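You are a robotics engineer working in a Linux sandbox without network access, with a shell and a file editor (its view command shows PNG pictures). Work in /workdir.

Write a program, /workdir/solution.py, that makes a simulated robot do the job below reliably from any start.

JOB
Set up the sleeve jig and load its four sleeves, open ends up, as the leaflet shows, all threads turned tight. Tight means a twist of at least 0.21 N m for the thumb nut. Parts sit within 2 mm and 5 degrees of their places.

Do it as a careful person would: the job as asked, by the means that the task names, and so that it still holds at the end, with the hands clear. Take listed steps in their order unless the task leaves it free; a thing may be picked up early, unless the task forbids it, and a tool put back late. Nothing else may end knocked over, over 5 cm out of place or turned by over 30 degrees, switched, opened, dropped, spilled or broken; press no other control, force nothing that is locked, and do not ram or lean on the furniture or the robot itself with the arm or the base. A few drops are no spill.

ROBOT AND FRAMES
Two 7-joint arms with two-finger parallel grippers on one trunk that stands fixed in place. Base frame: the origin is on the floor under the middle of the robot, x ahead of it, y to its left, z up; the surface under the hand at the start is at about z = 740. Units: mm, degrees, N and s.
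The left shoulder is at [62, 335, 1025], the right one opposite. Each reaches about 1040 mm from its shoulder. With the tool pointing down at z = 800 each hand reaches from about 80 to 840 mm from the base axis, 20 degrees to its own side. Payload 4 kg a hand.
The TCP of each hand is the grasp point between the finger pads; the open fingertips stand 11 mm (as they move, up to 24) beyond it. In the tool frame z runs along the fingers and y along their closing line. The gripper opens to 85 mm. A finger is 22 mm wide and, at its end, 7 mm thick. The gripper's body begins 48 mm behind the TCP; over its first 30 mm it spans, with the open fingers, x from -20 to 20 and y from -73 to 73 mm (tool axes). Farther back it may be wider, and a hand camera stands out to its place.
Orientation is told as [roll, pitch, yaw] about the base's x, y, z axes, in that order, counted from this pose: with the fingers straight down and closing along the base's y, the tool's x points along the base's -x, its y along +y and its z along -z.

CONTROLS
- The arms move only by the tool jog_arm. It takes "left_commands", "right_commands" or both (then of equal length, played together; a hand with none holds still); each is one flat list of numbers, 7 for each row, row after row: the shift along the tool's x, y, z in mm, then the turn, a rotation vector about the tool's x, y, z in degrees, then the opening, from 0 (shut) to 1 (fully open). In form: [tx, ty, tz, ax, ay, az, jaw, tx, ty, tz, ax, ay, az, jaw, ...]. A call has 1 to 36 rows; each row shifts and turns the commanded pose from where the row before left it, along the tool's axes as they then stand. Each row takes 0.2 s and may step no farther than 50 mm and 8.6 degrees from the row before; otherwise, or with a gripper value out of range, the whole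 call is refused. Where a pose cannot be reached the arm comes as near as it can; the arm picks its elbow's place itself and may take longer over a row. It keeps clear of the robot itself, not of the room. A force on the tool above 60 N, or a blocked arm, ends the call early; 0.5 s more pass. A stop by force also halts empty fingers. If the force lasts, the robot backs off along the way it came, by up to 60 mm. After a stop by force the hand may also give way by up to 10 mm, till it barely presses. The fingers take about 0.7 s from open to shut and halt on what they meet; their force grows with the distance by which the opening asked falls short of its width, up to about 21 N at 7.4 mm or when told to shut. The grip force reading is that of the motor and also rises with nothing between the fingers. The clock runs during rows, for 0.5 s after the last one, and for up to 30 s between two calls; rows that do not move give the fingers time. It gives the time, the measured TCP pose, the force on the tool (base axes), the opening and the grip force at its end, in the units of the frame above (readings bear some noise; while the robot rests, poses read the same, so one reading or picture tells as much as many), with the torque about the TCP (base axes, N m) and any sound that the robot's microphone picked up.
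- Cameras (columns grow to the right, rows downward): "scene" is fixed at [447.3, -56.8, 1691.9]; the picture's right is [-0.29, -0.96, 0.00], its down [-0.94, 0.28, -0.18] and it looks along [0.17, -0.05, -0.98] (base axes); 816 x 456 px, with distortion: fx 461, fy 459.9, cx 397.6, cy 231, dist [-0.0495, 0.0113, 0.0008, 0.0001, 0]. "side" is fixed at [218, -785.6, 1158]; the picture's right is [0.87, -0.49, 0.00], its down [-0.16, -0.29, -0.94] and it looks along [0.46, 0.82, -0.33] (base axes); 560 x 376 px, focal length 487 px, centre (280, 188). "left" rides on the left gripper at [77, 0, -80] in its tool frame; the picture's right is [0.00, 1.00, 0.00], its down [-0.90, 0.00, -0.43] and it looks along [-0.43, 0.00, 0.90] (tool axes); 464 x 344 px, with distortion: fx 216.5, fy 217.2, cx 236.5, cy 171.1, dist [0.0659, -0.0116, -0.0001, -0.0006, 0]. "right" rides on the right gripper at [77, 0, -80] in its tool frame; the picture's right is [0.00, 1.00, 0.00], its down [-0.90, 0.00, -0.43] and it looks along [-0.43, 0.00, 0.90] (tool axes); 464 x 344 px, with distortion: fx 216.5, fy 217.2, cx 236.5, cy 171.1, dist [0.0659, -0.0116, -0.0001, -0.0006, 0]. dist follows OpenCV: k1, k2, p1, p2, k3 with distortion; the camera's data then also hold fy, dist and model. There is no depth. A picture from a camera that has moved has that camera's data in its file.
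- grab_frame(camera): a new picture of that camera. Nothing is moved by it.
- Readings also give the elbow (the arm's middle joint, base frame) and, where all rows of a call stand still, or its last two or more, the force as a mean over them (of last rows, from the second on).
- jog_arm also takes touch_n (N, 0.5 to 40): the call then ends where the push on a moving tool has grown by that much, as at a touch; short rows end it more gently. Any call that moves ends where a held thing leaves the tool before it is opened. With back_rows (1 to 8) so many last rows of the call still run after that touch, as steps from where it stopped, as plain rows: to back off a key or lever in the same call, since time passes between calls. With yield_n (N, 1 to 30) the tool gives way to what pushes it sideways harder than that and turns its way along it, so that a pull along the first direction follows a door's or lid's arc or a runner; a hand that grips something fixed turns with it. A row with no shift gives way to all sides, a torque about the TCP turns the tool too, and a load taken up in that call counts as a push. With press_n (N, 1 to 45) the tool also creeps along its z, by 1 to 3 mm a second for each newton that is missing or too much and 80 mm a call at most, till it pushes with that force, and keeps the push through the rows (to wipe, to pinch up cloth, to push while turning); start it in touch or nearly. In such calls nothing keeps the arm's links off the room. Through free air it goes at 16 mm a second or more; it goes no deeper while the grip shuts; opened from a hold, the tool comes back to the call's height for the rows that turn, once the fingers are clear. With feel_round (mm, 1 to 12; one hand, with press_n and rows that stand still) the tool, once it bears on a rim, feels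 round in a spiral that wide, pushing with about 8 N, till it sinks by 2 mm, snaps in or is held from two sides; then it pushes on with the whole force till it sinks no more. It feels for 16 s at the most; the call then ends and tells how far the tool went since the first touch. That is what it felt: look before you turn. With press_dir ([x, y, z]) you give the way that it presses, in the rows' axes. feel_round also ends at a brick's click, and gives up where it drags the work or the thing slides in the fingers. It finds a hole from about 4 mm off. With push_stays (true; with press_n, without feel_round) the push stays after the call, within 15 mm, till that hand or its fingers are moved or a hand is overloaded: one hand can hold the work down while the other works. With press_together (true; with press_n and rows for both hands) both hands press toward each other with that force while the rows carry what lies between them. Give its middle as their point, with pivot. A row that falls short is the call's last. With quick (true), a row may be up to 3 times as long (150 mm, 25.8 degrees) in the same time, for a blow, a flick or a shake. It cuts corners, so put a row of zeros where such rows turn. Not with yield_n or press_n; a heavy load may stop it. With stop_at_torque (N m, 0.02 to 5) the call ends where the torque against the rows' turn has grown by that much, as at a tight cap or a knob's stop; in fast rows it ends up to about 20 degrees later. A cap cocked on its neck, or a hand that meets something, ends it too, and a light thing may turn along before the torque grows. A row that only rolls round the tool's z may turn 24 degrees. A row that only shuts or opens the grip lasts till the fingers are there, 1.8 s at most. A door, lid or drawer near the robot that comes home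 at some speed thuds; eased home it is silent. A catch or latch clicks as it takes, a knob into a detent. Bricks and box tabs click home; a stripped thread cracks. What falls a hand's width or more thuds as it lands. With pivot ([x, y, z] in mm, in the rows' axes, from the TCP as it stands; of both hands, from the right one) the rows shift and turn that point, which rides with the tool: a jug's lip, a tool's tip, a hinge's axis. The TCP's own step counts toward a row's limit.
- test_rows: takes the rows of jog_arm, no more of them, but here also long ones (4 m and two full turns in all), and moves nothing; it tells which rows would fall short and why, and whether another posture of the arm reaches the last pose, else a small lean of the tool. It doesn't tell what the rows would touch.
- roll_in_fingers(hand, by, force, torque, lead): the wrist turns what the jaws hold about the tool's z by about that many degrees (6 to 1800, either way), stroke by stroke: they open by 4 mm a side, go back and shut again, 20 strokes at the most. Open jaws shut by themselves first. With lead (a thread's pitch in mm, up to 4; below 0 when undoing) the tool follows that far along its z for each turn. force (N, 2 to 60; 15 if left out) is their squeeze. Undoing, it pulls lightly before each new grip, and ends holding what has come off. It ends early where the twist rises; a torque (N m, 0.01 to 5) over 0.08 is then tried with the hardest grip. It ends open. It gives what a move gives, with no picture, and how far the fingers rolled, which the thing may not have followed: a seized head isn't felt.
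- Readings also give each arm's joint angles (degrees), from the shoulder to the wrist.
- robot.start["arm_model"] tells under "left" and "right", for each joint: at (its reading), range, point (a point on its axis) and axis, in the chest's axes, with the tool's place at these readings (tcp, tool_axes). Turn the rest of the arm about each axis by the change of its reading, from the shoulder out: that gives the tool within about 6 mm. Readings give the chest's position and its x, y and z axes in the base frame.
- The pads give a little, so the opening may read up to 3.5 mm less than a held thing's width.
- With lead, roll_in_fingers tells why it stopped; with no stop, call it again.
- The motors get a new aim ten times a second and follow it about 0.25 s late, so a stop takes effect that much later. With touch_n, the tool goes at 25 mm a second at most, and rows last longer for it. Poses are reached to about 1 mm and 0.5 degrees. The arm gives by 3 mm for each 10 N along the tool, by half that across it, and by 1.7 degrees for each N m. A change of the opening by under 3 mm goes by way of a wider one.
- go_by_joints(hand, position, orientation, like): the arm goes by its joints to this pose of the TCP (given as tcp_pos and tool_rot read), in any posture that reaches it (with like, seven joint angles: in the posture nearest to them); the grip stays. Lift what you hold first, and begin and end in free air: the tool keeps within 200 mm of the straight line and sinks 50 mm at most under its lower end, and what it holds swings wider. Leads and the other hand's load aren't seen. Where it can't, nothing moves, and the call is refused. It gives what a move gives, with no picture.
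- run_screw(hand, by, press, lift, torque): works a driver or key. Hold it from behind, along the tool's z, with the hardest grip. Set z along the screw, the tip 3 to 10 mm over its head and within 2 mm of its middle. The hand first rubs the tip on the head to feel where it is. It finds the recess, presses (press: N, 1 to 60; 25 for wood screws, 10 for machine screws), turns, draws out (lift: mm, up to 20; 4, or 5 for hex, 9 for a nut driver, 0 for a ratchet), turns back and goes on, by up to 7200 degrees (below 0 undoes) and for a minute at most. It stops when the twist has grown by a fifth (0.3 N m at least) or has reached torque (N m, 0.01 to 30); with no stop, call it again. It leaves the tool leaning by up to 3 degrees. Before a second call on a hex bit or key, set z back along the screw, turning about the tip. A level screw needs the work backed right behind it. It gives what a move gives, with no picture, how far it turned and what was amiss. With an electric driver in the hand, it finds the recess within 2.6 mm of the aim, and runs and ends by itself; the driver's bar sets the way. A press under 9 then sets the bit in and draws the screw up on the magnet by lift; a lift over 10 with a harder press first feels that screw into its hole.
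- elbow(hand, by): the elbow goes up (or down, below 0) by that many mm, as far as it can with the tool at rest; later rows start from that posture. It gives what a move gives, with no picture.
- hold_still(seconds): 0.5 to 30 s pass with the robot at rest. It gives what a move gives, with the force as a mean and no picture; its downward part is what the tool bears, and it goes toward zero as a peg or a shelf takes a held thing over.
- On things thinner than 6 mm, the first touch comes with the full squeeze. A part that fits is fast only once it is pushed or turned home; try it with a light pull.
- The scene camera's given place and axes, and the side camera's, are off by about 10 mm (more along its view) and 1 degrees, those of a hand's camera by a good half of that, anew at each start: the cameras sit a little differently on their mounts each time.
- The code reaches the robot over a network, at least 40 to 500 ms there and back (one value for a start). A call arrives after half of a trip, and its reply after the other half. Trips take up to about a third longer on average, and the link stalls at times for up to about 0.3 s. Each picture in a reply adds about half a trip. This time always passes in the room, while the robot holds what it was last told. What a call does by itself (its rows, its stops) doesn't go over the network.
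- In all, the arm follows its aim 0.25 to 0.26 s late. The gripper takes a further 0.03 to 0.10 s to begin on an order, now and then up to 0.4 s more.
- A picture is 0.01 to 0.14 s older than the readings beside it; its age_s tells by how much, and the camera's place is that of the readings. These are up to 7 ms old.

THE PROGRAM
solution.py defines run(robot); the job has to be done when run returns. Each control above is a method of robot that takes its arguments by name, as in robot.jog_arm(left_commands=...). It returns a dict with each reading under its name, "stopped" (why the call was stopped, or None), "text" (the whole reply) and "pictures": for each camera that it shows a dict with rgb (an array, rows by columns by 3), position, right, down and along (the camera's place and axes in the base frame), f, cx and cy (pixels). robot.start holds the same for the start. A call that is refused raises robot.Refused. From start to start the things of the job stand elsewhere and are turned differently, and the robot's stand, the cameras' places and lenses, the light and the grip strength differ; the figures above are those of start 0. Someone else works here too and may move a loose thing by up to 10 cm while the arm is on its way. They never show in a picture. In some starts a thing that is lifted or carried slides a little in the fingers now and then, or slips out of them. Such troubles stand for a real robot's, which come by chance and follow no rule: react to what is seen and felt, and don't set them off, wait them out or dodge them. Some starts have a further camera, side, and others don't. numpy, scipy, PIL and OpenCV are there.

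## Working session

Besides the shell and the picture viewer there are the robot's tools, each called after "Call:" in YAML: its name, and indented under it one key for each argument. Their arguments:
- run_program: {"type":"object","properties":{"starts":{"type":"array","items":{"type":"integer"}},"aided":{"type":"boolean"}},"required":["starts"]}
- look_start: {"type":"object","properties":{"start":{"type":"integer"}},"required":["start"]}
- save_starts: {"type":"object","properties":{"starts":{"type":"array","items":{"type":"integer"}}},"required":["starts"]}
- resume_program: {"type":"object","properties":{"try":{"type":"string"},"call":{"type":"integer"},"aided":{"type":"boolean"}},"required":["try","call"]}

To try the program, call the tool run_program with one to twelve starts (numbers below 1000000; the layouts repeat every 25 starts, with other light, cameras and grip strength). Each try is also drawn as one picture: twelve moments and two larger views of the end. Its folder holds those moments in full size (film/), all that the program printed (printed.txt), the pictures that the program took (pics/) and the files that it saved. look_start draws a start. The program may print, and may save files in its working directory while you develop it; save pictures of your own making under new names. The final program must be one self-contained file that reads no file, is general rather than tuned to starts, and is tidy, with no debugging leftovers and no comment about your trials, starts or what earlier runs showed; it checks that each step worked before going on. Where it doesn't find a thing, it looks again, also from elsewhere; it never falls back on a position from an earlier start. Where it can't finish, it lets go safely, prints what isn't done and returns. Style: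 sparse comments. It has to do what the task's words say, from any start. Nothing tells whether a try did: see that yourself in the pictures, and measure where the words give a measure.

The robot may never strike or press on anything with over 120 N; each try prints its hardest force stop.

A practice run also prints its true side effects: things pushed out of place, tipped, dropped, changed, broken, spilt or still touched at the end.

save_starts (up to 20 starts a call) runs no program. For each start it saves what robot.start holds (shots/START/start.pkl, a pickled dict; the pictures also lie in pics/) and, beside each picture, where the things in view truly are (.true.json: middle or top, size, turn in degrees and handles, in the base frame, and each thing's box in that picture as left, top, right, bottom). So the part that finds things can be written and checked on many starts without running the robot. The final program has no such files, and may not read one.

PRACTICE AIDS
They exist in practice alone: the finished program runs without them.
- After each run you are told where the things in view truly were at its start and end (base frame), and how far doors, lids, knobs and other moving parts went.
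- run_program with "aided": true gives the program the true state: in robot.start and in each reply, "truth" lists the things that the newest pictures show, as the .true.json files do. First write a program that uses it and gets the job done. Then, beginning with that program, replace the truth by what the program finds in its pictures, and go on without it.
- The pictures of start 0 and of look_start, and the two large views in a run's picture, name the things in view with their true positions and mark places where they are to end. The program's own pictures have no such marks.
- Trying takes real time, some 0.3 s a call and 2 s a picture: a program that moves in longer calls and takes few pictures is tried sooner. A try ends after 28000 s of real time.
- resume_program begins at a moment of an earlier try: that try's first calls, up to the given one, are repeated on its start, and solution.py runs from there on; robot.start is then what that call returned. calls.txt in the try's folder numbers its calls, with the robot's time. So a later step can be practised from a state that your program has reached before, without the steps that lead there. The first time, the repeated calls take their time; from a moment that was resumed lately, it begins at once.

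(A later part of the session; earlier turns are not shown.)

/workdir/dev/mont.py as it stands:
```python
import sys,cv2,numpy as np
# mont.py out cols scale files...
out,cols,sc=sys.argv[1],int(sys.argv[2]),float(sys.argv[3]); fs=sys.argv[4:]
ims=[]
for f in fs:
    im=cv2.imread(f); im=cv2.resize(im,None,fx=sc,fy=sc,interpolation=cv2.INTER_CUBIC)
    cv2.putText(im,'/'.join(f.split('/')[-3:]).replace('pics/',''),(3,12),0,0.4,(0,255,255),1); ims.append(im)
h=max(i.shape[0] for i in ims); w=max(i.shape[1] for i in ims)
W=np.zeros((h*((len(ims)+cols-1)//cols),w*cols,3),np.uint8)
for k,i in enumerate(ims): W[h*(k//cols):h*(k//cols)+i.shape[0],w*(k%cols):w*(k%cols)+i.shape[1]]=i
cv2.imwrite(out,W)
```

Call:
run_program:
  starts: [0]
  aided: true

```text
start 0: the program ran to its end; ended at 377 s after 195 calls; force stops 3, the hardest at 98 N; side effects: none; picture: runs/006_start0/film.png
truly, at the start (base frame, mm): blue nest middle [694.0, -110.0, 753.0], turned -33.0 degrees; aluminium sleeve middle [593.0, -415.0, 778.0], turned 90.0 degrees; red nest middle [731.0, 43.0, 753.0], turned -24.0 degrees; copper sleeve middle [593.0, -375.0, 778.0], turned 90.0 degrees; blue nest middle [783.0, -158.0, 753.0], turned 166.0 degrees; aluminium sleeve middle [637.0, -375.0, 778.0], turned 90.0 degrees; red nest middle [583.0, 19.0, 753.0], turned 153.0 degrees; copper sleeve middle [637.0, -415.0, 778.0], turned 90.0 degrees; guide bridge middle [740.0, -170.0, 759.0], turned -90.0 degrees; thumb nut middle [600.0, 114.0, 748.0], turned 58.0 degrees; thumb nut middle [413.0, -124.0, 748.0], turned 79.0 degrees
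truly, at the end (base frame, mm): blue nest middle [687.0, -66.0, 753.0], turned -32.0 degrees; aluminium sleeve middle [593.0, -415.0, 778.0], turned 90.0 degrees; red nest middle [731.0, 43.0, 753.0], turned -24.0 degrees; copper sleeve middle [593.0, -375.0, 778.0], turned 90.0 degrees; blue nest middle [782.0, -162.0, 751.0], turned 93.0 degrees; aluminium sleeve middle [637.0, -375.0, 778.0], turned 90.0 degrees; red nest middle [605.0, -139.0, 786.0], turned 150.0 degrees; copper sleeve middle [637.0, -415.0, 778.0], turned 90.0 degrees; guide bridge middle [605.0, -171.0, 814.0], turned -90.0 degrees; thumb nut middle [600.0, 114.0, 748.0], turned 58.0 degrees; thumb nut middle [605.0, -42.0, 830.0], turned 75.0 degrees; gripper body middle [598.0, -565.0, 769.0], turned -90.0 degrees; leaflet middle [914.0, -163.0, 873.0], turned -91.0 degrees; gripper body middle [598.0, -645.0, 769.0], turned -90.0 degrees
.2  841.4] at [ 624.9 -298.5  843.3] [0.4, -3.6, -40.3] F [0.3 1.  4.5] T [0.05, 0.02, 0.02] o 0.0 17.3 {'stops so far': '3, the hardest at 98 N'}
     truth []
357.2 r go cmd [ 637. -415.  860.] at [ 638.4 -415.6  858. ] [0.1, -3.7, -40.4] F [-0.4 -0.6  0.1] T [0.01, -0.01, 0.0] o 0.0 16.1 {'stops so far': '3, the hardest at 98 N'}
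358.5 r go cmd [ 637. -415.  920.] at [ 636.2 -416.4  917.2] [0.2, -3.6, -40.4] F [-0.5  0.5 -0.3] T [0.03, 0.02, 0.04] o 0.0 17.5 {'stops so far': '3, the hardest at 98 N'}
360.4 r go cmd [ 608.3 -244.   920. ] at [ 616.4 -302.4  917.3] [0.2, -3.7, -40.4] F [0.9 0.6 0.3] T [0.01, 0.02, -0.04] o 0.0 16.9 {'right hand out of reach, approached as far as the arm can': 'row 4 (row 4: joint 7 at its end (1 is at the shoulder); short by 24.0 mm and 0.0 degrees)', 'stops so far': '3, the hardest at 98 N'}
361.6 r go cmd [ 608.3 -244.   895. ] at [ 615.8 -301.6  892.6] [0.4, -3.6, -40.4] F [-0.5 -0.6  0.1] T [0.0, -0.01, 0.0] o 0.0 17.1 {'stops so far': '3, the hardest at 98 N'}
     truth []
365.6 r ins{'touch_n': 5} cmd [ 608.3 -244.   845. ] at [ 618.4 -303.2  843.5] [0.4, -3.7, -40.5] F [-0.9 -1.5 -0.2] T [-0.01, 0.03, 0.01] o 0.0 17.0 {'stops so far': '3, the hardest at 98 N'}
366.8 r still cmd [ 608.3 -244.   845. ] at [ 618.5 -303.   843.7] [0.4, -3.7, -40.4] F [ 0.4 -1.1 -0.6] T [0.0, -0.01, 0.0] o 0.0 16.9 {'stops so far': '3, the hardest at 98 N'}
     truth []
369.2 r still{'press_n': 8} cmd [ 608.3 -244.   845. ] at [ 618.7 -302.9  843.3] [0.5, -3.6, -40.4] F [-1.4 -0.7  7.3] T [0.04, 0.11, 0.03] o 0.0 11.8 {'stops so far': '3, the hardest at 98 N'}
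370.4 r still cmd [ 608.3 -244.   845. ] at [ 618.7 -302.9  843.3] [0.5, -3.6, -40.5] F [-1.7 -0.7  8.6] T [0.06, 0.12, 0.03] o 0.0 11.1 {'stops so far': '3, the hardest at 98 N'}
372.2 r grip cmd [ 618.7 -302.9  843.3] at [ 618.7 -302.7  843.7] [0.4, -3.6, -40.5] F [0.1 0.  0.8] T [0.0, 0.02, -0.04] o 20.8 0.0 {'stops so far': '3, the hardest at 98 N'}
373.7 r go cmd [ 605.3 -244.   920. ] at [ 614.5 -286.9  856.2] [0.0, -3.5, -39.6] F [-0.1 -0.1  0.8] T [0.03, 0.05, -0.01] o 20.8 0.1 {'right hand out of reach, approached as far as the arm can': 'row 1 (row 1: joint 7 at its end (1 is at the shoulder); short by 9.0 mm and 1.0 degrees)', 'stops so far': '3, the hardest at 98 N'}
     truth []
376.4 r go cmd [ 500. -170.  900.] at [ 507.6 -215.6  836.3] [-0.3, -19.8, 1.0] F [ 0.4 -1.2 -0.8] T [0.0, -0.01, -0.02] o 84.7 0.2 {'stops so far': '3, the hardest at 98 N'}
     truth []
```

```bash
cd /workdir; sed -e "s/{'stops so far[^}]*}//; s/, 'stops so far[^}]*}/}/; s/ {}//; s/  */ /g" runs/006_start0/printed.txt | cut -c1-260 | head -118
```

```text
4.4 l go cmd [ 350. 400. 1050.] at [ 350.8 399.5 1049.7] [-0.1, 0.0, 0.0] F [-0.3 -0.4 0.4] T [0.02, 0.03, 0.0] o 85.3 0.0
7.8 r go cmd [ 500. -100. 900.] at [ 500.5 -100.5 900. ] [-0.1, 0.3, -90.1] F [ 1.1 -0.3 0.2] T [-0.04, -0.02, -0.01] o 85.2 0.0
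11.2 r go cmd [ 694. -110. 880.] at [ 694.7 -110.8 879.2] [0.2, 0.1, 0.3] F [ 0.2 0.5 -0.3] T [-0.05, 0.02, 0.01] o 42.4 0.2
13.2 r go cmd [ 694. -110. 778.5] at [ 693.3 -108.2 778.9] [0.2, 0.0, 0.1] F [ 0. 0.4 -0.3] T [0.0, -0.02, 0.01] o 42.4 0.0
14.6 r grip cmd [ 694. -110. 778.5] at [ 693.5 -108.1 778.8] [0.2, 0.0, 0.1] F [-0. -0.1 0.3] T [-0.02, 0.02, -0.01] o 21.3 20.7
 truth [('blue nest', [694.0, -108.0, 753.0], 0)]
16.6 r go cmd [ 694. -110. 880.] at [ 695.9 -110.3 879.5] [0.2, 0.0, 0.2] F [-0.4 -0.3 -0.1] T [0.02, 0.0, 0.02] o 0.0 12.8 {'heard': 'thud'}
17.6 r go cmd [605.3 -96. 880. ] at [ 695.7 -110.4 878.5] [0.2, 0.1, 0.2] F [-0.4 0.3 0.4] T [-0.01, 0.0, 0.0] o 0.0 17.0 {'stopped': 'stopped in row 1 (right hand): the held thing left the tool; the commanded pose is now the measured one', 'stopped in row 1 (
19.6 r go cmd [605.3 -96. 828. ] at [604.9 -95.8 827.7] [0.2, 0.0, 0.1] F [ 0.2 -0.1 0.8] T [0.0, 0.0, 0.01] o 0.0 17.6
 truth []
22.6 r ins{'touch_n': 8} cmd [605.3 -96. 805. ] at [605. -95.9 808.3] [0.2, -0.1, 0.1] F [-0.1 -0.5 3.7] T [-0.05, 0.02, 0.01] o 0.0 16.8
23.8 r still cmd [605.3 -96. 805. ] at [605. -95.9 808.3] [0.2, -0.1, 0.1] F [-0.4 -1. 4.7] T [0.0, 0.01, -0.02] o 0.0 16.6
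25.8 r still{'press_n': 12} cmd [605.3 -96. 805. ] at [605. -95.9 808.2] [0.2, -0.2, 0.1] F [-2.4 -2.3 11.1] T [-0.04, 0.09, -0.05] o 0.0 16.5
27.0 r still cmd [605.3 -96. 805. ] at [605. -95.9 808.2] [0.2, -0.2, 0.1] F [-2.2 -2.5 11.3] T [-0.07, 0.06, -0.01] o 0.0 16.6
 truth []
29.2 r grip cmd [605. -95.9 808.2] at [605. -95.9 808.3] [0.1, -0.2, 0.0] F [0.1 0.3 0.7] T [0.03, 0.0, 0.01] o 34.2 0.0
30.6 r go cmd [605.3 -96. 880. ] at [605.9 -95.6 873.2] [0.4, 0.1, 0.1] F [ 0.3 -0.5 0. ] T [0.0, 0.0, 0.02] o 34.2 0.0
 truth []
34.4 r go cmd [583. 19. 880.] at [582.3 19.3 872.7] [-0.3, 0.0, -90.0] F [ 0.3 0.2 -1.1] T [-0.01, -0.01, -0.02] o 42.8 0.0
36.4 r go cmd [583. 19. 778.5] at [581.7 19.4 771.9] [-0.3, 0.0, -89.9] F [0.4 0.4 0.1] T [-0.03, 0.06, 0.02] o 42.8 0.0
37.8 r grip cmd [583. 19. 778.5] at [581.6 19.4 771.7] [-0.3, 0.0, -89.9] F [-0.2 0.1 0.1] T [0.03, 0.0, 0.02] o 22.2 20.8
 truth [('red nest', [581.0, 19.0, 753.0], 0)]
39.9 r go cmd [583. 19. 880.] at [582.8 18.8 873.3] [-0.3, 0.0, -89.9] F [ 0.3 -0.1 1. ] T [-0.02, 0.03, 0.03] o 22.2 20.7
41.9 r go cmd [ 606.3 -140. 880. ] at [ 607. -140.2 871.8] [-0.3, 0.0, -89.9] F [-0.1 0.2 -0.1] T [0.0, -0.02, -0.02] o 22.2 20.9
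43.5 r go cmd [ 606.3 -140. 828. ] at [ 605.8 -141. 820. ] [-0.3, 0.0, -89.9] F [ 0.4 0.1 -0.9] T [0.01, -0.02, 0.0] o 22.2 21.0
 truth [('red nest', [606.0, -142.0, 801.0], 0)]
45.8 r ins{'touch_n': 8} cmd [ 606.3 -140. 805. ] at [ 605.6 -139.2 814.6] [-0.3, 0.0, -89.9] F [-0.2 0.5 0.1] T [-0.05, 0.02, 0.0] o 22.2 20.8 {'stopped': "stopped in row 5 (right hand): the force on the tool changed by as much as was asked; the commanded pos
47.0 r still cmd [ 605.6 -139.2 814.6] at [ 605.7 -139.4 814.6] [-0.4, 0.2, -89.9] F [-0.9 1.4 -0. ] T [0.08, 0.01, -0.01] o 22.2 20.8
49.0 r still{'press_n': 12} cmd [ 605.6 -139.2 814.6] at [ 605.3 -139.5 809. ] [-0.1, 0.1, -90.0] F [-4.3 0.9 9.1] T [-0.05, 0.0, -0.08] o 22.2 20.3
50.2 r still cmd [ 605.6 -139.2 814.6] at [ 605.3 -139.5 809. ] [-0.1, 0.1, -90.0] F [-6.6 0.6 13.5] T [-0.03, 0.03, -0.07] o 22.2 21.4
 truth [('red nest', [605.0, -140.0, 790.0], 0)]
52.2 r grip cmd [ 605.3 -139.5 809. ] at [ 605.1 -139.6 809. ] [-0.1, 0.1, -90.0] F [-0.4 0.2 0.2] T [-0.01, -0.02, 0.0] o 34.1 0.0
53.6 r go cmd [ 605.3 -140. 880. ] at [ 605.4 -140.1 872.4] [-0.2, 0.0, -90.0] F [ 0.5 -0.2 -0.1] T [-0.01, -0.01, 0.0] o 34.1 0.0
 truth []
56.4 r go cmd [731. 43. 880.] at [698.9 -2.7 870.5] [-0.1, 0.1, -89.9] F [-1.3 -0.3 0.4] T [0.04, 0.0, -0.01] o 42.7 0.0 {'right hand out of reach, approached as far as the arm can': 'row 5 (row 5: joint 4 at its end (1 is at the shoulder); short by 21.0 mm an
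58.4 r go cmd [731. 43. 778.5] at [700. -5.4 770.3] [-0.2, 0.0, -90.0] F [ 0.7 -0.6 -0.8] T [0.05, 0.0, 0.01] o 42.7 0.1
59.7 r grip cmd [731. 43. 778.5] at [699.9 -5.1 770.3] [-0.2, 0.0, -90.0] F [-0. -0.1 -0.1] T [0.01, 0.0, 0.02] o 0.0 13.9
 truth [('blue nest', [687.0, -66.0, 753.0], 0), ('red nest', [731.0, 43.0, 753.0], 0)]
62.0 r go cmd [731. 43. 880.] at [699.7 -4.6 872.2] [-0.1, 0.1, -90.0] F [0.1 0.3 0.2] T [-0.02, 0.0, -0.03] o 0.0 14.6
65.6 r go cmd [ 607.3 -244. 880. ] at [ 573.7 -292.2 873.3] [-0.1, 0.0, -89.9] F [ 0.7 -0.7 -0.2] T [-0.02, 0.03, -0.01] o 0.0 13.8
67.2 r go cmd [ 607.3 -244. 828. ] at [ 574. -292.2 818.7] [-0.1, 0.0, -89.9] F [-0.5 -0.2 0.6] T [-0.02, -0.02, -0.02] o 0.0 14.4
 truth []
70.0 r ins{'touch_n': 8} cmd [ 607.3 -244. 805. ] at [ 575.4 -292.1 804.9] [0.0, 0.0, -89.9] F [ 0.2 -0.3 1.2] T [0.0, 0.0, -0.02] o 0.0 14.3 {'stopped': "stopped in row 8 (right hand): the force on the tool changed by as much as was asked; the commanded pose 
71.2 r still cmd [ 575.4 -292.1 804.9] at [ 575.5 -292.1 804.9] [0.0, 0.0, -89.9] F [-0.6 0.2 0.9] T [0.0, -0.04, 0.0] o 0.0 14.3
73.2 r still{'press_n': 12} cmd [ 575.4 -292.1 804.9] at [ 575.9 -292.1 804.4] [0.9, -0.2, -90.1] F [-4. -0.5 10.4] T [-0.06, -0.37, -0.08] o 0.0 14.4
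74.4 r still cmd [ 575.4 -292.1 804.9] at [ 575.9 -292.1 804.4] [0.9, -0.2, -90.1] F [-4.1 -0.8 11.8] T [-0.07, -0.41, -0.11] o 0.0 14.1
 truth []
81.5 r grip cmd [ 575.9 -292.1 804.4] at [ 567.5 -291.6 807.6] [1.2, -0.4, -90.3] F [-16.3 0. 9.6] T [-0.04, -0.38, -0.12] o 30.1 0.0
83.0 r go cmd [ 605.3 -244. 880. ] at [ 606.6 -243.5 872.9] [-0.1, -0.2, -90.0] F [-0.4 0.5 -0.8] T [-0.01, -0.01, 0.01] o 34.0 0.0
 truth []
86.6 r go cmd [ 783. -158. 880.] at [ 756.6 -169.8 871.2] [0.2, 0.8, -12.4] F [ 0.4 0. -0.5] T [-0.02, 0.0, -0.02] o 42.8 0.0 {'right hand out of reach, approached as far as the arm can': 'row 11 (row 11: joint 4 at its end (1 is at the shoulder); short by 13.
89.1 r go cmd [ 783. -158. 778.5] at [ 760. -170.1 785.8] [0.2, -0.1, -12.7] F [-1.4 0.1 18. ] T [-0.05, 0.18, 0.03] o 44.0 3.9
94.8 r grip cmd [ 783. -158. 778.5] at [ 760.3 -172.1 787.8] [0.3, -0.2, -12.7] F [-1.9 -2.3 20.5] T [-0.07, 0.18, 0.03] o 0.1 10.8
 truth [('blue nest', [786.0, -162.0, 753.0], 0), ('guide bridge', [745.0, -170.0, 759.0], 0)]
96.6 r go cmd [ 783. -158. 880.] at [ 750.2 -172. 792.6] [-0.5, 1.9, -12.6] F [-1.7 -0.4 -4.3] T [0.02, -0.12, 0.0] o 0.1 17.0 {'stopped': 'stopped in row 3 (right hand): the held thing left the tool; the commanded pose is now the measured one', 'stopped in ro
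99.7 r go cmd [ 608.3 -200. 880. ] at [ 611.6 -200.8 893. ] [1.7, 0.1, -90.1] F [ 1.7 0.2 -0.1] T [0.0, 0.0, 0.03] o 0.1 16.6
101.3 r go cmd [ 608.3 -200. 828. ] at [ 612.1 -199.6 841.7] [1.7, 0.0, -90.0] F [-0.3 -1.1 -0.4] T [0.01, 0.0, -0.01] o 0.1 16.8
 truth []
104.3 r ins{'touch_n': 8} cmd [ 608.3 -200. 805. ] at [ 613.6 -199.1 818.6] [1.7, 0.1, -90.0] F [-0.7 0.5 -0.3] T [0.01, -0.04, 0.0] o 0.1 17.3
105.5 r still cmd [ 608.3 -200. 805. ] at [ 613.7 -199.1 818.9] [1.7, 0.1, -90.0] F [-0. 0. 0.1] T [0.01, 0.01, 0.02] o 0.1 16.8
107.5 r still{'press_n': 12} cmd [ 608.3 -200. 805. ] at [ 614.1 -198.4 808.7] [1.8, 0.2, -90.0] F [-2.9 -1.3 7.8] T [0.05, 0.11, -0.01] o 0.1 16.8
108.7 r still cmd [ 608.3 -200. 805. ] at [ 614.1 -198.4 808.7] [1.8, 0.2, -90.0] F [-4.2 -2. 12.2] T [0.04, 0.12, 0.02] o 0.1 16.9
 truth [('red nest', [605.0, -139.0, 786.0], 0)]
111.0 r grip cmd [ 614.1 -198.4 808.7] at [ 614.3 -198.3 808.5] [1.6, 0.1, -90.0] F [ 0.2 -0. 0.7] T [-0.04, -0.01, 0.04] o 34.0 0.0
112.4 r go cmd [ 605.3 -200. 880. ] at [ 606.6 -199.7 873.8] [1.7, 0.1, -90.0] F [1.5 0.2 1.1] T [-0.01, 0.02, 0.07] o 34.0 0.0
 truth []
114.8 r go cmd [ 740. -170. 880.] at [ 739.8 -170.6 874.1] [-0.1, 0.3, -90.1] F [0.6 0. 0.2] T [0.04, 0.05, -0.02] o 50.8 0.1
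116.8 r go cmd [ 740. -170. 775.] at [ 744.7 -168.7 779.2] [1.3, 0.5, -90.1] F [-0.2 0.8 12.6] T [0.09, -0.42, -0.01] o 52.9 1.9
118.3 r grip cmd [ 740. -170. 775.] at [ 740.1 -168.9 768.7] [-0.2, 0.1, -90.2] F [-0.5 0. 4. ] T [-0.05, -0.05, -0.05] o 29.8 20.7
 truth [('blue nest', [782.0, -162.0, 751.0], 90), ('guide bridge', [740.0, -169.0, 759.0], 0)]
121.1 r go cmd [ 740. -170. 890.] at [ 738.5 -170.3 882.6] [-0.2, 0.1, -90.2] F [ 0.2 -0.1 -1.6] T [-0.02, 0.01, 0.02] o 29.8 20.3
 truth [('guide bridge', [739.0, -170.0, 873.0], 0)]
123.6 r go cmd [ 605.3 -170. 890. ] at [ 603.6 -170.3 881.5] [-0.3, 0.1, -90.2] F [ 0.5 -0.5 -1.9] T [0.03, 0.0, 0.02] o 29.8 19.7
125.0 r go cmd [ 605.3 -170. 853. ] at [ 605.7 -171.3 845.8] [-0.2, 0.1, -90.2] F [ 0.1 -0.1 -1.6] T [0.03, -0.01, -0.01] o 29.8 20.2
 truth [('red nest', [605.0, -139.0, 786.0], 0), ('guide bridge', [606.0, -171.0, 836.0], 0)]
128.5 r ins{'touch_n': 8} cmd [ 605.3 -170. 825. ] at [ 605.7 -169.9 823.5] [-0.2, 0.1, -90.1] F [-1.8 0.3 0.5] T [0.09, 0.0, 0.04] o 29.8 20.3 {'stopped': "stopped in row 11 (right hand): the force on the tool changed by as much as was asked; the commanded po
129.7 r still cmd [ 605.7 -169.9 823.5] at [ 605.7 -169.9 823.5] [-0.2, 0.1, -90.1] F [-0.5 0. 0.1] T [0.03, 0.0, 0.06] o 29.8 20.4
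131.7 r still{'press_n': 12} cmd [ 605.7 -169.9 823.5] at [ 605.7 -169.9 823.5] [-0.1, 0.1, -90.1] F [-3.6 -1.3 9.6] T [0.02, 0.12, 0.06] o 29.8 20.6
132.9 r still cmd [ 605.7 -169.9 823.5] at [ 605.7 -169.9 823.5] [-0.1, 0.1, -90.1] F [-4.3 -1.5 11.4] T [0.02, 0.09, 0.06] o 29.8 20.8
 truth [('red nest', [605.0, -139.0, 786.0], 0), ('guide bridge', [606.0, -170.0, 814.0], 0)]
135.5 r grip cmd [ 605.7 -169.9 823.5] at [ 605.7 -169.8 823.5] [-0.2, 0.1, -90.1] F [-0.2 -0. 0.1] T [-0.03, -0.01, 0.02] o 46.1 0.1
136.9 r go cmd [ 605.3 -170. 900. ] at [ 606.5 -171.7 892.6] [-0.1, 0.2, -90.1] F [ 0.2 0. -0.1] T [-0.01, -0.01, -0.01] o 46.1 0.1
 truth []
139.3 r go cmd [ 413.4 -124.6 900. ] at [ 411. -126. 892.6] [-0.1, 0.1, -90.1] F [ 0.7 -0.2 0.2] T [0.03, -0.02, 0.0] o 51.7 0.0
141.6 r go cmd [ 413.4 -124.6 766. ] at [ 412. -124.9 760.5] [-0.1, 0.1, -90.2] F [-0.6 -0.9 3.6] T [-0.05, 0.01, -0.04] o 51.7 0.0
143.6 r grip cmd [ 413.4 -124.6 766. ] at [ 411.3 -123.6 763.6] [0.1, 0.1, -89.8] F [-1.6 -0.4 8.9] T [-0.03, 0.08, 0.05] o 27.1 20.6
 truth [('thumb nut', [411.0, -124.0, 748.0], 0)]
145.7 r go cmd [ 413.4 -124.6 900. ] at [ 411.7 -125.1 893.4] [0.0, 0.1, -89.9] F [ 0.5 -0.2 -0.6] T [-0.01, 0.01, 0.03] o 27.1 20.9
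147.9 r go cmd [605.3 -42. 900. ] at [605. -43.3 891.1] [0.0, 0.0, -89.9] F [0. 0.3 0. ] T [0.0, 0.0, 0.03] o 27.1 21.0
149.5 r go cmd [605.3 -42. 858. ] at [605. -42.9 850.2] [0.0, 0.1, -89.9] F [ 0.5 -0.6 -0.9] T [0.0, 0.01, 0.0] o 27.1 20.5
 truth [('thumb nut', [605.0, -42.0, 834.0], 1)]
151.2 r ins{'touch_n': 4} cmd [605.3 -42. 840. ] at [605.1 -42.3 849.2] [0.0, 0.0, -89.9] F [0.1 0.7 0.2] T [-0.05, 0.02, -0.01] o 27.1 21.0 {'stopped': "stopped in row 3 (right hand): the force on the tool changed by as much as was asked; the commanded pose n
152.4 r still cmd [605.1 -42.3 849.2] at [605.1 -42.3 849.3] [0.0, 0.0, -89.9] F [ 0.1 -0. 0.1] T [-0.06, -0.06, -0.01] o 27.1 21.2
 truth [('thumb nut', [605.0, -42.0, 833.0], 0)]
175.1 r roll cmd [605.1 -42.3 849.2] at [604.9 -41.4 847.9] [-0.2, -0.2, 89.9] F [ 0.1 0.1 -0.1] T [0.01, 0.02, 0.01] o 41.6 0.1 {'fingers rolled': 360.0, 'strokes': 3}
 truth [('thumb nut', [605.0, -42.0, 832.0], 0)]
['clock: 175.1', 'fingers rolled: 360.0', 'strokes: 3']
207.1 r roll cmd [604.9 -41.4 847.9] at [604.5 -41.7 846.3] [-0.2, -0.1, 90.0] F [ 0.1 -0.1 0.2] T [-0.07, -0.03, 0.04] o 41.6 0.1 {'fingers rolled': 360.0, 'strokes': 3}
 truth [('thumb nut', [605.0, -42.0, 831.0], 0)]
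['clock: 207.1', 'fingers rolled: 360.0', 'strokes: 3']
239.2 r roll cmd [604.5 -41.7 846.3] at [605. -41.3 845.3] [-0.5, 0.0, 89.6] F [0.2 0. 0. ] T [-0.02, 0.01, -0.01] o 41.6 0.0 {'fingers rolled': 360.0, 'strokes': 3}
 truth [('thumb nut', [605.0, -42.0, 830.0], 0)]
['clock: 239.2', 'fingers rolled: 360.0', 'strokes: 3']
240.8 r grip cmd [605. -41.3 845.3] at [605. -41.3 845.3] [-0.5, 0.1, 89.6] F [-0.2 0.2 -0.1] T [-0.02, 0.01, -0.03] o 47.2 0.2
242.2 r go cmd [605.3 -42. 900. ] at [605.3 -43.8 900.6] [-0.5, 0.0, 89.6] F [-0.4 -0.6 -0.5] T [0.01, 0.01, -0.02] o 47.2 0.0
246.2 r go cmd [605.3 -42. 900. ] at [604.5 -41.9 898.8] [-0.1, -0.2, -3.3] F [ 0. 0.5 -0.1] T [0.01, -0.01, -0.01] o 47.2 0.1 {'right hand out of reach, approached as far as the arm can': 'row 13 (row 13: joint 7 at its end (1 is at the shoulder); short by 0.
 truth [('thumb nut', [605.0, -42.0, 830.0], 0)]
248.4 r go cmd [600. 114. 900.] at [448.1 -36.7 900.4] [0.0, -0.2, -3.3] F [-0.7 0.4 0.7] T [-0.02, 0.02, 0.02] o 51.4 0.1
250.6 r go cmd [600. 114. 766.] at [449.3 -37.3 764.6] [0.0, -0.1, -3.3] F [ 0.4 0.3 -0.6] T [0.0, 0.01, 0.06] o 51.4 0.0
252.2 r grip cmd [600. 114. 766.] at [449.3 -37.3 764.7] [0.0, -0.2, -3.3] F [-0. 0.1 -0.2] T [0.01, -0.04, 0.0] o 0.0 16.4
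 truth []
254.4 r go cmd [600. 114. 900.] at [448.3 -36. 898.4] [0.0, -0.2, -3.3] F [-0.2 0.3 0.8] T [0.0, 0.02, -0.03] o 0.0 16.1
256.7 r go cmd [ 605.3 -298. 900. ] at [609.9 -44.3 898.7] [0.0, -0.2, -3.3] F [-0.4 -0.2 -0.4] T [0.0, 0.01, 0.01] o 0.0 16.4 {'right hand out of reach, approached as far as the arm can': 'row 5 (row 5: joint 7 at its end (1 is at the shoulder); short by 24.0
258.3 r go cmd [ 605.3 -298. 858. ] at [611.4 -44.8 861.5] [0.1, -0.1, -3.3] F [-2. 0.2 5. ] T [0.0, 0.08, -0.01] o 0.0 16.3
 truth [('thumb nut', [605.0, -42.0, 830.0], 0)]
260.2 r ins{'touch_n': 4} cmd [ 605.3 -298. 840. ] at [611.2 -44.6 861.5] [0.0, -0.1, -3.3] F [ 0. -0.1 0.8] T [-0.01, 0.0, -0.03] o 0.0 16.0 {'stopped': "stopped in row 3 (right hand): the force on the tool changed by as much as was asked; the commanded pose 
261.4 r still cmd [611.2 -44.6 861.5] at [611.3 -44.8 861.5] [0.0, -0.2, -3.3] F [-0.1 0.1 0.2] T [-0.04, 0.03, 0.02] o 0.0 15.9
 truth [('thumb nut', [605.0, -42.0, 830.0], 0)]
```

```bash
cd /workdir; cat > dev/p1_core.py <<'E'
"""Sets up the sleeve jig: nests, guide bridge, thumb nuts, then the four sleeves."""
import itertools

import cv2
import numpy as np
from scipy.ndimage import map_coordinates
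from scipy.optimize import least_squares
from scipy.spatial.transform import Rotation

X, Y, Z = np.eye(3)
TOOL_DOWN = np.diag([-1.0, 1.0, -1.0])
WRIST_TO_TCP = 309.5
REACH = 716.0


class Setback(Exception):
    """A step did not work; looking again may mend it."""


def norm(v):
    return np.linalg.norm(v, axis=-1)


def unit(v):
    return v / np.maximum(norm(v), 1e-9)[..., None]


def flat(v):
    return np.asarray(v, float) * [1, 1, 0]


def turn(degrees):
    return Rotation.from_rotvec(np.asarray(degrees, float), degrees=True).as_matrix()


def turn_of(matrix):
    return Rotation.from_matrix(matrix).as_rotvec(degrees=True)


def angle(a, b):
    return np.degrees(np.arctan2(norm(np.cross(a, b)), np.dot(a, b)))


def swing(a, b):
    """The smallest rotation that takes direction a to direction b, as a vector."""
    return unit(np.cross(a, b)) * angle(a, b)


def bearing(v):
    return np.degrees(np.arctan2(v[1], v[0]))


def grid(*axes):
    return np.stack(np.meshgrid(*axes, indexing="ij"), -1).reshape(-1, len(axes)).astype(float)


def steps(half, step):
    n = int(round(half / step))
    return np.arange(-n, n + 1) * float(step)


class Pose:
    def __init__(self, pos, rot=np.eye(3)):
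        self.pos, self.rot = np.array(pos, float), np.array(rot, float)

    def __call__(self, points):
        return np.asarray(points, float) @ self.rot.T + self.pos

    def __matmul__(self, other):
        return Pose(self(other.pos), self.rot @ other.rot)

    def __add__(self, shift):
        return Pose(self.pos + shift, self.rot)

    def local(self, points):
        return (np.asarray(points, float) - self.pos) @ self.rot

    def inverse(self):
        return Pose(-self.pos @ self.rot, self.rot.T)

    def nudged(self, twist, axes=np.eye(3)):
        return Pose(self.pos + axes @ twist[:3], turn(axes @ twist[3:]) @ self.rot)

    @property
    def axis(self):
        return self.rot[:, 2]


def tool_rot(yaw, lean=np.zeros(3)):
    return turn(lean) @ turn(yaw * Z) @ TOOL_DOWN


def yaw_and_lean(rot):
    lean = swing(-Z, rot[:, 2])
    return bearing(-(turn(-lean) @ rot)[:, 0]), lean


def tip_length(opening):
    """How far the fingertips stand beyond the TCP."""
    return np.interp(opening, [0, 22, 43, 64, 85], [24.0, 23.4, 21.4, 17.4, 11.0])
E
cat > dev/p3_hand.py <<'E'


class Hand:
    """One arm, its gripper and its camera."""

    def __init__(self, robot, name):
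        self.robot, self.name = robot, name
        self.side = 1 if name == "left" else -1
        start = robot.start
        self.shoulder = start["chest position"] + np.array(start["arm_model"][name]["point"][1]) @ start["chest axes"]
        self.mount = np.zeros(6)
        self.calibrated = False
        self.jaw = 85.0
        self.holding = False
        self.read(start)
        self.aim = self.pose

    def read(self, reply):
        def get(key):
            return reply[f"{self.name}_{key}"]
        rot = Rotation.from_euler("xyz", get("tool_rot"), degrees=True).as_matrix() @ TOOL_DOWN
        self.pose = Pose(get("tcp_pos"), rot)
        self.opening = get("opening")
        self.last_joint = get("joint angles")[6]
        self.force = np.array(reply.get(f"{self.name}_mean force", get("wrist_force")))
        self.torque = np.array(get("ft_torque"))
        return reply

    def to_wrist(self, pose):
        return pose.pos - WRIST_TO_TCP * pose.axis - self.shoulder

    def outward(self, point):
        return unit(flat(point - self.shoulder))

    def winding(self, pose):
        """How far the last joint is turned from the stop at which the camera faces the shoulder."""
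        return (self.side * (yaw_and_lean(pose.rot)[0] - bearing(self.to_wrist(pose))) + 15) % 360 - 15

    def reaches(self, pose):
        return 250 < norm(self.to_wrist(pose)) < REACH and 8 < self.winding(pose) < 315

    def facing(self, point, winding, lean=0.0):
        """A tool orientation over the point, leaning away from the shoulder."""
        out = self.outward(point)
        return tool_rot(bearing(out) + self.side * winding, lean * np.cross(out, Z))

    def path(self, start, goal, wound, step):
        yaw0, lean0 = yaw_and_lean(start.rot)
        yaw1, lean1 = yaw_and_lean(goal.rot)
        spin = (yaw1 - yaw0 + 180) % 360 - 180
        if abs(spin) > 20:
            needed = self.side * (self.winding(goal) - wound) + bearing(self.to_wrist(goal)) - bearing(self.to_wrist(start))
            spin += 360 * round((needed - spin) / 360)
        count = int(np.ceil(max(norm(goal.pos - start.pos) / step, (abs(spin) + norm(lean1 - lean0)) / 8.0, 1e-3)))
        speed = np.ones(count) if count < 3 else np.r_[0.35, 0.7, np.ones(count - 2), 0.7, 0.35]
        return [Pose(start.pos + s * (goal.pos - start.pos), tool_rot(yaw0 + s * spin, lean0 + s * (lean1 - lean0)))
                for s in np.cumsum(speed) / speed.sum()]

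    def play(self, poses, **options):
        """Sends the poses as rows. Returns True if a touch, or the torque asked for, ended them."""
        for first in range(0, len(poses), 36):
            rows = []
            for pose in poses[first:first + 36]:
                step = self.aim.inverse() @ pose
                rows += [*step.pos, *turn_of(step.rot), min(self.jaw / 85.0, 1.0)]
                self.aim = pose
            reply = self.read(self.robot.jog_arm(**{f"{self.name}_commands": [float(v) for v in rows]}, **options))
            stopped = reply["stopped"] or ""
            short = any("out of reach" in key for key in reply)
            if stopped or short:
                self.aim = self.pose
            if "left the tool" in stopped:
                self.holding = False
                raise Setback("the part slipped out of the fingers")
            if "was asked" in stopped:
                return True
            if stopped or short:
                raise Setback(f"the {self.name} hand was stopped: {stopped or 'out of reach'}")
        return False

    def move(self, *goals, step=None):
        """Goes through the poses in free air and comes to rest at the last."""
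        step = step or (25 if self.holding else 40)
        poses, start = [], self.aim
        wound = self.winding(start)
        wound += 360 * round((165 - self.last_joint - wound) / 360)
        for goal in goals:
            poses += self.path(start, goal, wound, step)
            start, wound = goal, self.winding(goal)
        self.play(poses + [start] * 2)
        if norm(self.pose.pos - self.aim.pos) > 3 or norm(turn_of(self.pose.rot @ self.aim.rot.T)) > 1:
            self.aim = self.pose

    def look(self):
        picture = self.robot.grab_frame(camera=self.name)["pictures"][self.name]
        return View(picture, self.mount, self.pose, self.opening)
E
cat > dev/wrap.py <<'E'


# ---- development wrapper ----
import pickle as _pk, time as _tm, traceback as _tb
np.set_printoptions(precision=1, suppress=True, linewidth=200)
class _Rec:
    def __init__(s, robot):
        s._r = robot; s.start = robot.start; s.Refused = robot.Refused; s.log = [('start', {}, s._strip(robot.start))]; s.n = 0
        s.f = open('calls.log', 'w'); s.truth = None
    def _strip(s, rep):
        return {k: ({c: {a: b for a, b in p.items() if a != 'rgb'} for c, p in v.items()} if k == 'pictures' else v) for k, v in rep.items()}
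    def __getattr__(s, name):
        def call(**k):
            rep = getattr(s._r, name)(**k); s.n += 1
            s.log.append((name, k, s._strip(rep)))
            h = k.get('hand') or k.get('camera') or ('left' if 'left_commands' in k else 'right')
            ex = {a: (b[:110] if isinstance(b, str) else b) for a, b in rep.items() if not a.startswith(('left_', 'right_', 'chest', 'stopped in', 'stops so')) and a not in ('text', 'pictures', 'truth', 'clock', 'taken') and b is not None and 'joints allow' not in a}
            o = {a: b for a, b in k.items() if 'commands' not in a and a not in ('hand', 'camera')}
            if h + '_tcp_pos' in rep:
                g = lambda a: str(rep[h + '_' + a]).replace(',', '')
                print(s.n, rep['clock'], h[0], name[:4], o or '', g('tcp_pos'), g('tool_rot'), 'F', g('wrist_force'), 'Tz', rep[h + '_ft_torque'][2], 'o', g('opening'), 'j7', rep[h + '_joint angles'][6], ex or '', file=s.f, flush=True)
            else:
                print(s.n, h[0], name, ex or '', file=s.f, flush=True)
            if 'truth' in rep: s.truth = rep['truth']
            return rep
        return call
_real_run = run
def run(robot):
    global _REC
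    _REC = r = _Rec(robot); t = _tm.time()
    try: _real_run(r)
    finally:
        _pk.dump(r.log, open('log.pkl', 'wb')); print('real time', round(_tm.time() - t), 'cpu', round(_tm.process_time()))
E
cat > dev/collect.py <<'E'
def View(*a): return a
def run(robot):
    L,R=Hand(robot,'left'),Hand(robot,'right')
    T={}
    def note():
        t=robot.truth or robot.start['truth']; t=t['things'] if isinstance(t,dict) else t
        for q in t: T[q['name'],tuple(q['centre'])]=q
    note()
    park=lambda h: Pose([330,430*h.side,1000],tool_rot(90*h.side))
    L.move(park(L))
    for p in [(600,-200,1000),(560,0,1000)]:
        R.move(Pose(p,tool_rot(-90))); R.look(); note()
    S=[np.array(k[1]) for k in T if 'sleeve' in k[0]]
    J=np.mean(S,0)-[10,-225,0]; J[2]=785; print('jig',J,len(S))
    def views(h,l):
        for w,lean in l:
            r=h.facing(J,w,lean); h.move(Pose(J-125*r[:,2],r)); h.look()
    views(R,[(200,10),(110,35),(20,10),(20,35)])
    for dy in(-225,):
        c=J+[10,dy,0]; R.move(Pose(c+[0,0,130],tool_rot(-90))); R.look()
    def close(h,c):
        for lean in (0,10,20,30,40):
            r=h.facing(c,25,lean); p=Pose(c-115*r[:,2],r)
            if h.reaches(p): break
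        h.move(Pose([*h.pose.pos[:2],max(h.pose.pos[2],p.pos[2])],h.aim.rot) if 0 else p); h.look()
    for k in list(T):
        if k[0].split()[-1] in('nest','nut','bridge') and (k[1][1]<0 or 'bridge' in k[0]): close(R,np.array(k[1]))
    R.move(Pose([450,-300,1000],tool_rot(-60)),park(R))
    L.move(Pose([600,250,1000],tool_rot(90))); L.look(); note()
    views(L,[(200,20),(110,35),(25,20)])
    for k in list(T):
        if k[0].split()[-1] in('nest','nut') and k[1][1]>=0: close(L,np.array(k[1]))
E
cat dev/p1_core.py dev/p3_hand.py dev/collect.py dev/wrap.py > solution.py
```

```text
(no output)
```

Call:
run_program:
  starts: [1,8,10,14]
  aided: true

```text
start 1: the program ran to its end; ended at 86 s after 38 calls; force stops 0; side effects: none; picture: runs/007_start1/film.png
truly, at the start (base frame, mm): blue nest middle [423.0, -256.0, 753.0], turned -1.0 degrees; aluminium sleeve middle [543.0, -465.0, 778.0], turned 90.0 degrees; red nest middle [754.0, 76.0, 753.0], turned 18.0 degrees; copper sleeve middle [543.0, -425.0, 778.0], turned 90.0 degrees; blue nest middle [449.0, 6.0, 753.0], turned -12.0 degrees; aluminium sleeve middle [587.0, -425.0, 778.0], turned 90.0 degrees; red nest middle [677.0, 15.0, 753.0], turned 83.0 degrees; copper sleeve middle [587.0, -465.0, 778.0], turned 90.0 degrees; guide bridge middle [677.0, -237.0, 759.0], turned -90.0 degrees; thumb nut middle [502.0, 179.0, 748.0], turned -150.0 degrees; thumb nut middle [441.0, -185.0, 748.0], turned -30.0 degrees
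truly, at the end (base frame, mm): blue nest middle [423.0, -256.0, 753.0], turned -1.0 degrees; aluminium sleeve middle [543.0, -465.0, 778.0], turned 90.0 degrees; red nest middle [754.0, 76.0, 753.0], turned 18.0 degrees; copper sleeve middle [543.0, -425.0, 778.0], turned 90.0 degrees; blue nest middle [449.0, 6.0, 753.0], turned -12.0 degrees; aluminium sleeve middle [587.0, -425.0, 778.0], turned 90.0 degrees; red nest middle [677.0, 15.0, 753.0], turned 83.0 degrees; copper sleeve middle [587.0, -465.0, 778.0], turned 90.0 degrees; guide bridge middle [677.0, -237.0, 759.0], turned -90.0 degrees; thumb nut middle [502.0, 179.0, 748.0], turned -150.0 degrees; thumb nut middle [441.0, -185.0, 748.0], turned -30.0 degrees; gripper body middle [548.0, -615.0, 769.0], turned -90.0 degrees; gripper body middle [548.0, -695.0, 769.0], turned -90.0 degrees; centring bush middle [495.0, -760.0, 749.0], turned 90.0 degrees
jig [ 555. -220.  785.] 4
real time 96 cpu 2

start 8: the program ran to its end; ended at 70 s after 38 calls; force stops 0; side effects: none; picture: runs/007_start8/film.png
truly, at the start (base frame, mm): blue nest middle [664.0, 63.0, 753.0], turned 175.0 degrees; aluminium sleeve middle [643.0, -415.0, 778.0], turned 90.0 degrees; red nest middle [577.0, 171.0, 753.0], turned -76.0 degrees; copper sleeve middle [643.0, -375.0, 778.0], turned 90.0 degrees; blue nest middle [518.0, -72.0, 753.0], turned 46.0 degrees; aluminium sleeve middle [687.0, -375.0, 778.0], turned 90.0 degrees; red nest middle [453.0, -5.0, 753.0], turned 70.0 degrees; copper sleeve middle [687.0, -415.0, 778.0], turned 90.0 degrees; guide bridge middle [753.0, -84.0, 754.0], turned -84.0 degrees; thumb nut middle [835.0, -196.0, 748.0], turned -103.0 degrees; thumb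 nut middle [522.0, 211.0, 748.0], turned -117.0 degrees
truly, at the end (base frame, mm): blue nest middle [664.0, 63.0, 753.0], turned 175.0 degrees; aluminium sleeve middle [643.0, -415.0, 778.0], turned 90.0 degrees; red nest middle [577.0, 171.0, 753.0], turned -76.0 degrees; copper sleeve middle [643.0, -375.0, 778.0], turned 90.0 degrees; blue nest middle [518.0, -72.0, 753.0], turned 46.0 degrees; aluminium sleeve middle [687.0, -375.0, 778.0], turned 90.0 degrees; red nest middle [453.0, -5.0, 753.0], turned 70.0 degrees; copper sleeve middle [687.0, -415.0, 778.0], turned 90.0 degrees; guide bridge middle [753.0, -84.0, 754.0], turned -84.0 degrees; thumb nut middle [835.0, -196.0, 748.0], turned -103.0 degrees; thumb nut middle [522.0, 211.0, 748.0], turned -117.0 degrees; gripper body middle [648.0, -565.0, 769.0], turned -90.0 degrees
jig [ 655. -170.  785.] 4
real time 83 cpu 2

start 10: the program ran to its end; ended at 73 s after 38 calls; force stops 0; side effects: none; picture: runs/007_start10/film.png
truly, at the start (base frame, mm): blue nest middle [342.0, -98.0, 753.0], turned -51.0 degrees; aluminium sleeve middle [543.0, -415.0, 778.0], turned 90.0 degrees; red nest middle [679.0, 158.0, 753.0], turned -69.0 degrees; copper sleeve middle [543.0, -375.0, 778.0], turned 90.0 degrees; blue nest middle [730.0, 153.0, 753.0], turned -123.0 degrees; aluminium sleeve middle [587.0, -375.0, 778.0], turned 90.0 degrees; red nest middle [459.0, -56.0, 753.0], turned 60.0 degrees; copper sleeve middle [587.0, -415.0, 778.0], turned 90.0 degrees; guide bridge middle [696.0, -244.0, 758.0], turned -84.0 degrees; thumb nut middle [635.0, 84.0, 748.0], turned 146.0 degrees; thumb nut middle [444.0, -188.0, 748.0], turned 155.0 degrees; gripper body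 middle [548.0, -565.0, 769.0], turned -90.0 degrees
truly, at the end (base frame, mm): blue nest middle [342.0, -98.0, 753.0], turned -51.0 degrees; aluminium sleeve middle [543.0, -415.0, 778.0], turned 90.0 degrees; red nest middle [679.0, 158.0, 753.0], turned -69.0 degrees; copper sleeve middle [543.0, -375.0, 778.0], turned 90.0 degrees; blue nest middle [730.0, 153.0, 753.0], turned -123.0 degrees; aluminium sleeve middle [587.0, -375.0, 778.0], turned 90.0 degrees; red nest middle [459.0, -56.0, 753.0], turned 60.0 degrees; copper sleeve middle [587.0, -415.0, 778.0], turned 90.0 degrees; guide bridge middle [696.0, -244.0, 758.0], turned -84.0 degrees; thumb nut middle [635.0, 84.0, 748.0], turned 146.0 degrees; thumb nut middle [444.0, -188.0, 748.0], turned 155.0 degrees; leaflet middle [864.0, -69.0, 873.0], turned -92.0 degrees; gripper body middle [548.0, -565.0, 769.0], turned -90.0 degrees; gripper body middle [548.0, -645.0, 769.0], turned -90.0 degrees; centring bush middle [495.0, -710.0, 749.0], turned 90.0 degrees; centring bush middle [550.0, -710.0, 749.0], turned 90.0 degrees
jig [ 555. -170.  785.] 4
real time 89 cpu 2

start 14: the program ran to its end; ended at 81 s after 38 calls; force stops 0; side effects: none; picture: runs/007_start14/film.png
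truly, at the start (base frame, mm): blue nest middle [480.0, 13.0, 753.0], turned 104.0 degrees; aluminium sleeve middle [643.0, -265.0, 778.0], turned 90.0 degrees; red nest middle [547.0, 125.0, 753.0], turned 80.0 degrees; copper sleeve middle [643.0, -225.0, 778.0], turned 90.0 degrees; blue nest middle [759.0, 193.0, 753.0], turned 118.0 degrees; aluminium sleeve middle [687.0, -225.0, 778.0], turned 90.0 degrees; red nest middle [732.0, 313.0, 753.0], turned -52.0 degrees; copper sleeve middle [687.0, -265.0, 778.0], turned 90.0 degrees; guide bridge middle [773.0, 0.0, 759.0], turned -93.0 degrees; thumb nut middle [643.0, 282.0, 748.0], turned 84.0 degrees; thumb nut middle [701.0, 201.0, 748.0], turned 21.0 degrees; leaflet middle [929.0, -59.0, 873.0], turned -93.0 degrees; gripper body middle [648.0, -415.0, 769.0], turned -90.0 degrees
truly, at the end (base frame, mm): blue nest middle [480.0, 13.0, 753.0], turned 104.0 degrees; aluminium sleeve middle [643.0, -265.0, 778.0], turned 90.0 degrees; red nest middle [547.0, 125.0, 753.0], turned 80.0 degrees; copper sleeve middle [643.0, -225.0, 778.0], turned 90.0 degrees; blue nest middle [759.0, 193.0, 753.0], turned 118.0 degrees; aluminium sleeve middle [687.0, -225.0, 778.0], turned 90.0 degrees; red nest middle [732.0, 313.0, 753.0], turned -52.0 degrees; copper sleeve middle [687.0, -265.0, 778.0], turned 90.0 degrees; guide bridge middle [773.0, 0.0, 759.0], turned -93.0 degrees; thumb nut middle [643.0, 282.0, 748.0], turned 84.0 degrees; thumb nut middle [701.0, 201.0, 748.0], turned 21.0 degrees; leaflet middle [929.0, -59.0, 873.0], turned -93.0 degrees; centring bush middle [595.0, -560.0, 749.0], turned 90.0 degrees; gripper body middle [648.0, -415.0, 769.0], turned -90.0 degrees; gripper body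 middle [648.0, -495.0, 769.0], turned -90.0 degrees; centring bush middle [650.0, -560.0, 749.0], turned 90.0 degrees
jig [655. -20. 785.] 4
real time 90 cpu 2
```

```bash
cd /workdir; cat runs/007_start14/calls.log | cut -c1-170 | grep -v grab | head -8; python3 dev/mont.py /tmp/m.png 4 1 $(for s in 1 8 10 14; do ls runs/007_start$s/pics/*right.png | sed -n '2,3p;8p'; ls runs/007_start$s/pics/*left.png | sed -n '2p'; done)
```

```text
1 3.9 l jog_  [330.4 427.8 1000.4] [0.0 -0.1 89.9] F [1.2 0.2 -0.9] Tz 0.0 o 85.3 j7 94.3 
2 7.9 r jog_  [600.0 -199.8 999.5] [-0.1 0.2 -90.0] F [0.9 0.7 -0.2] Tz 0.01 o 85.2 j7 72.8 
4 11.3 r jog_  [561.5 0.5 1000.2] [-0.1 0.2 -90.0] F [-0.6 0.1 -0.3] Tz 0.0 o 85.2 j7 53.1 
6 15.8 r jog_  [636.8 -30.3 909.1] [-3.5 9.3 -172.2] F [0.0 -0.9 0.1] Tz 0.0 o 85.2 j7 -14.3 
8 20.9 r jog_  [591.6 -53.0 888.3] [33.2 11.2 -78.7] F [0.3 0.6 0.6] Tz -0.02 o 85.2 j7 48.5 
10 26.0 r jog_  [635.1 -29.9 908.1] [3.4 -9.3 7.5] F [-0.2 -0.2 -0.5] Tz 0.05 o 85.2 j7 139.0 
12 29.0 r jog_  [591.1 -53.6 887.8] [13.6 -32.7 3.7] F [-0.4 0.2 0.7] Tz 0.04 o 85.2 j7 93.7 
14 34.5 r jog_  [665.8 -244.2 916.2] [0.0 -0.1 -90.1] F [0.4 0.5 0.4] Tz 0.03 o 85.2 j7 70.0 
```

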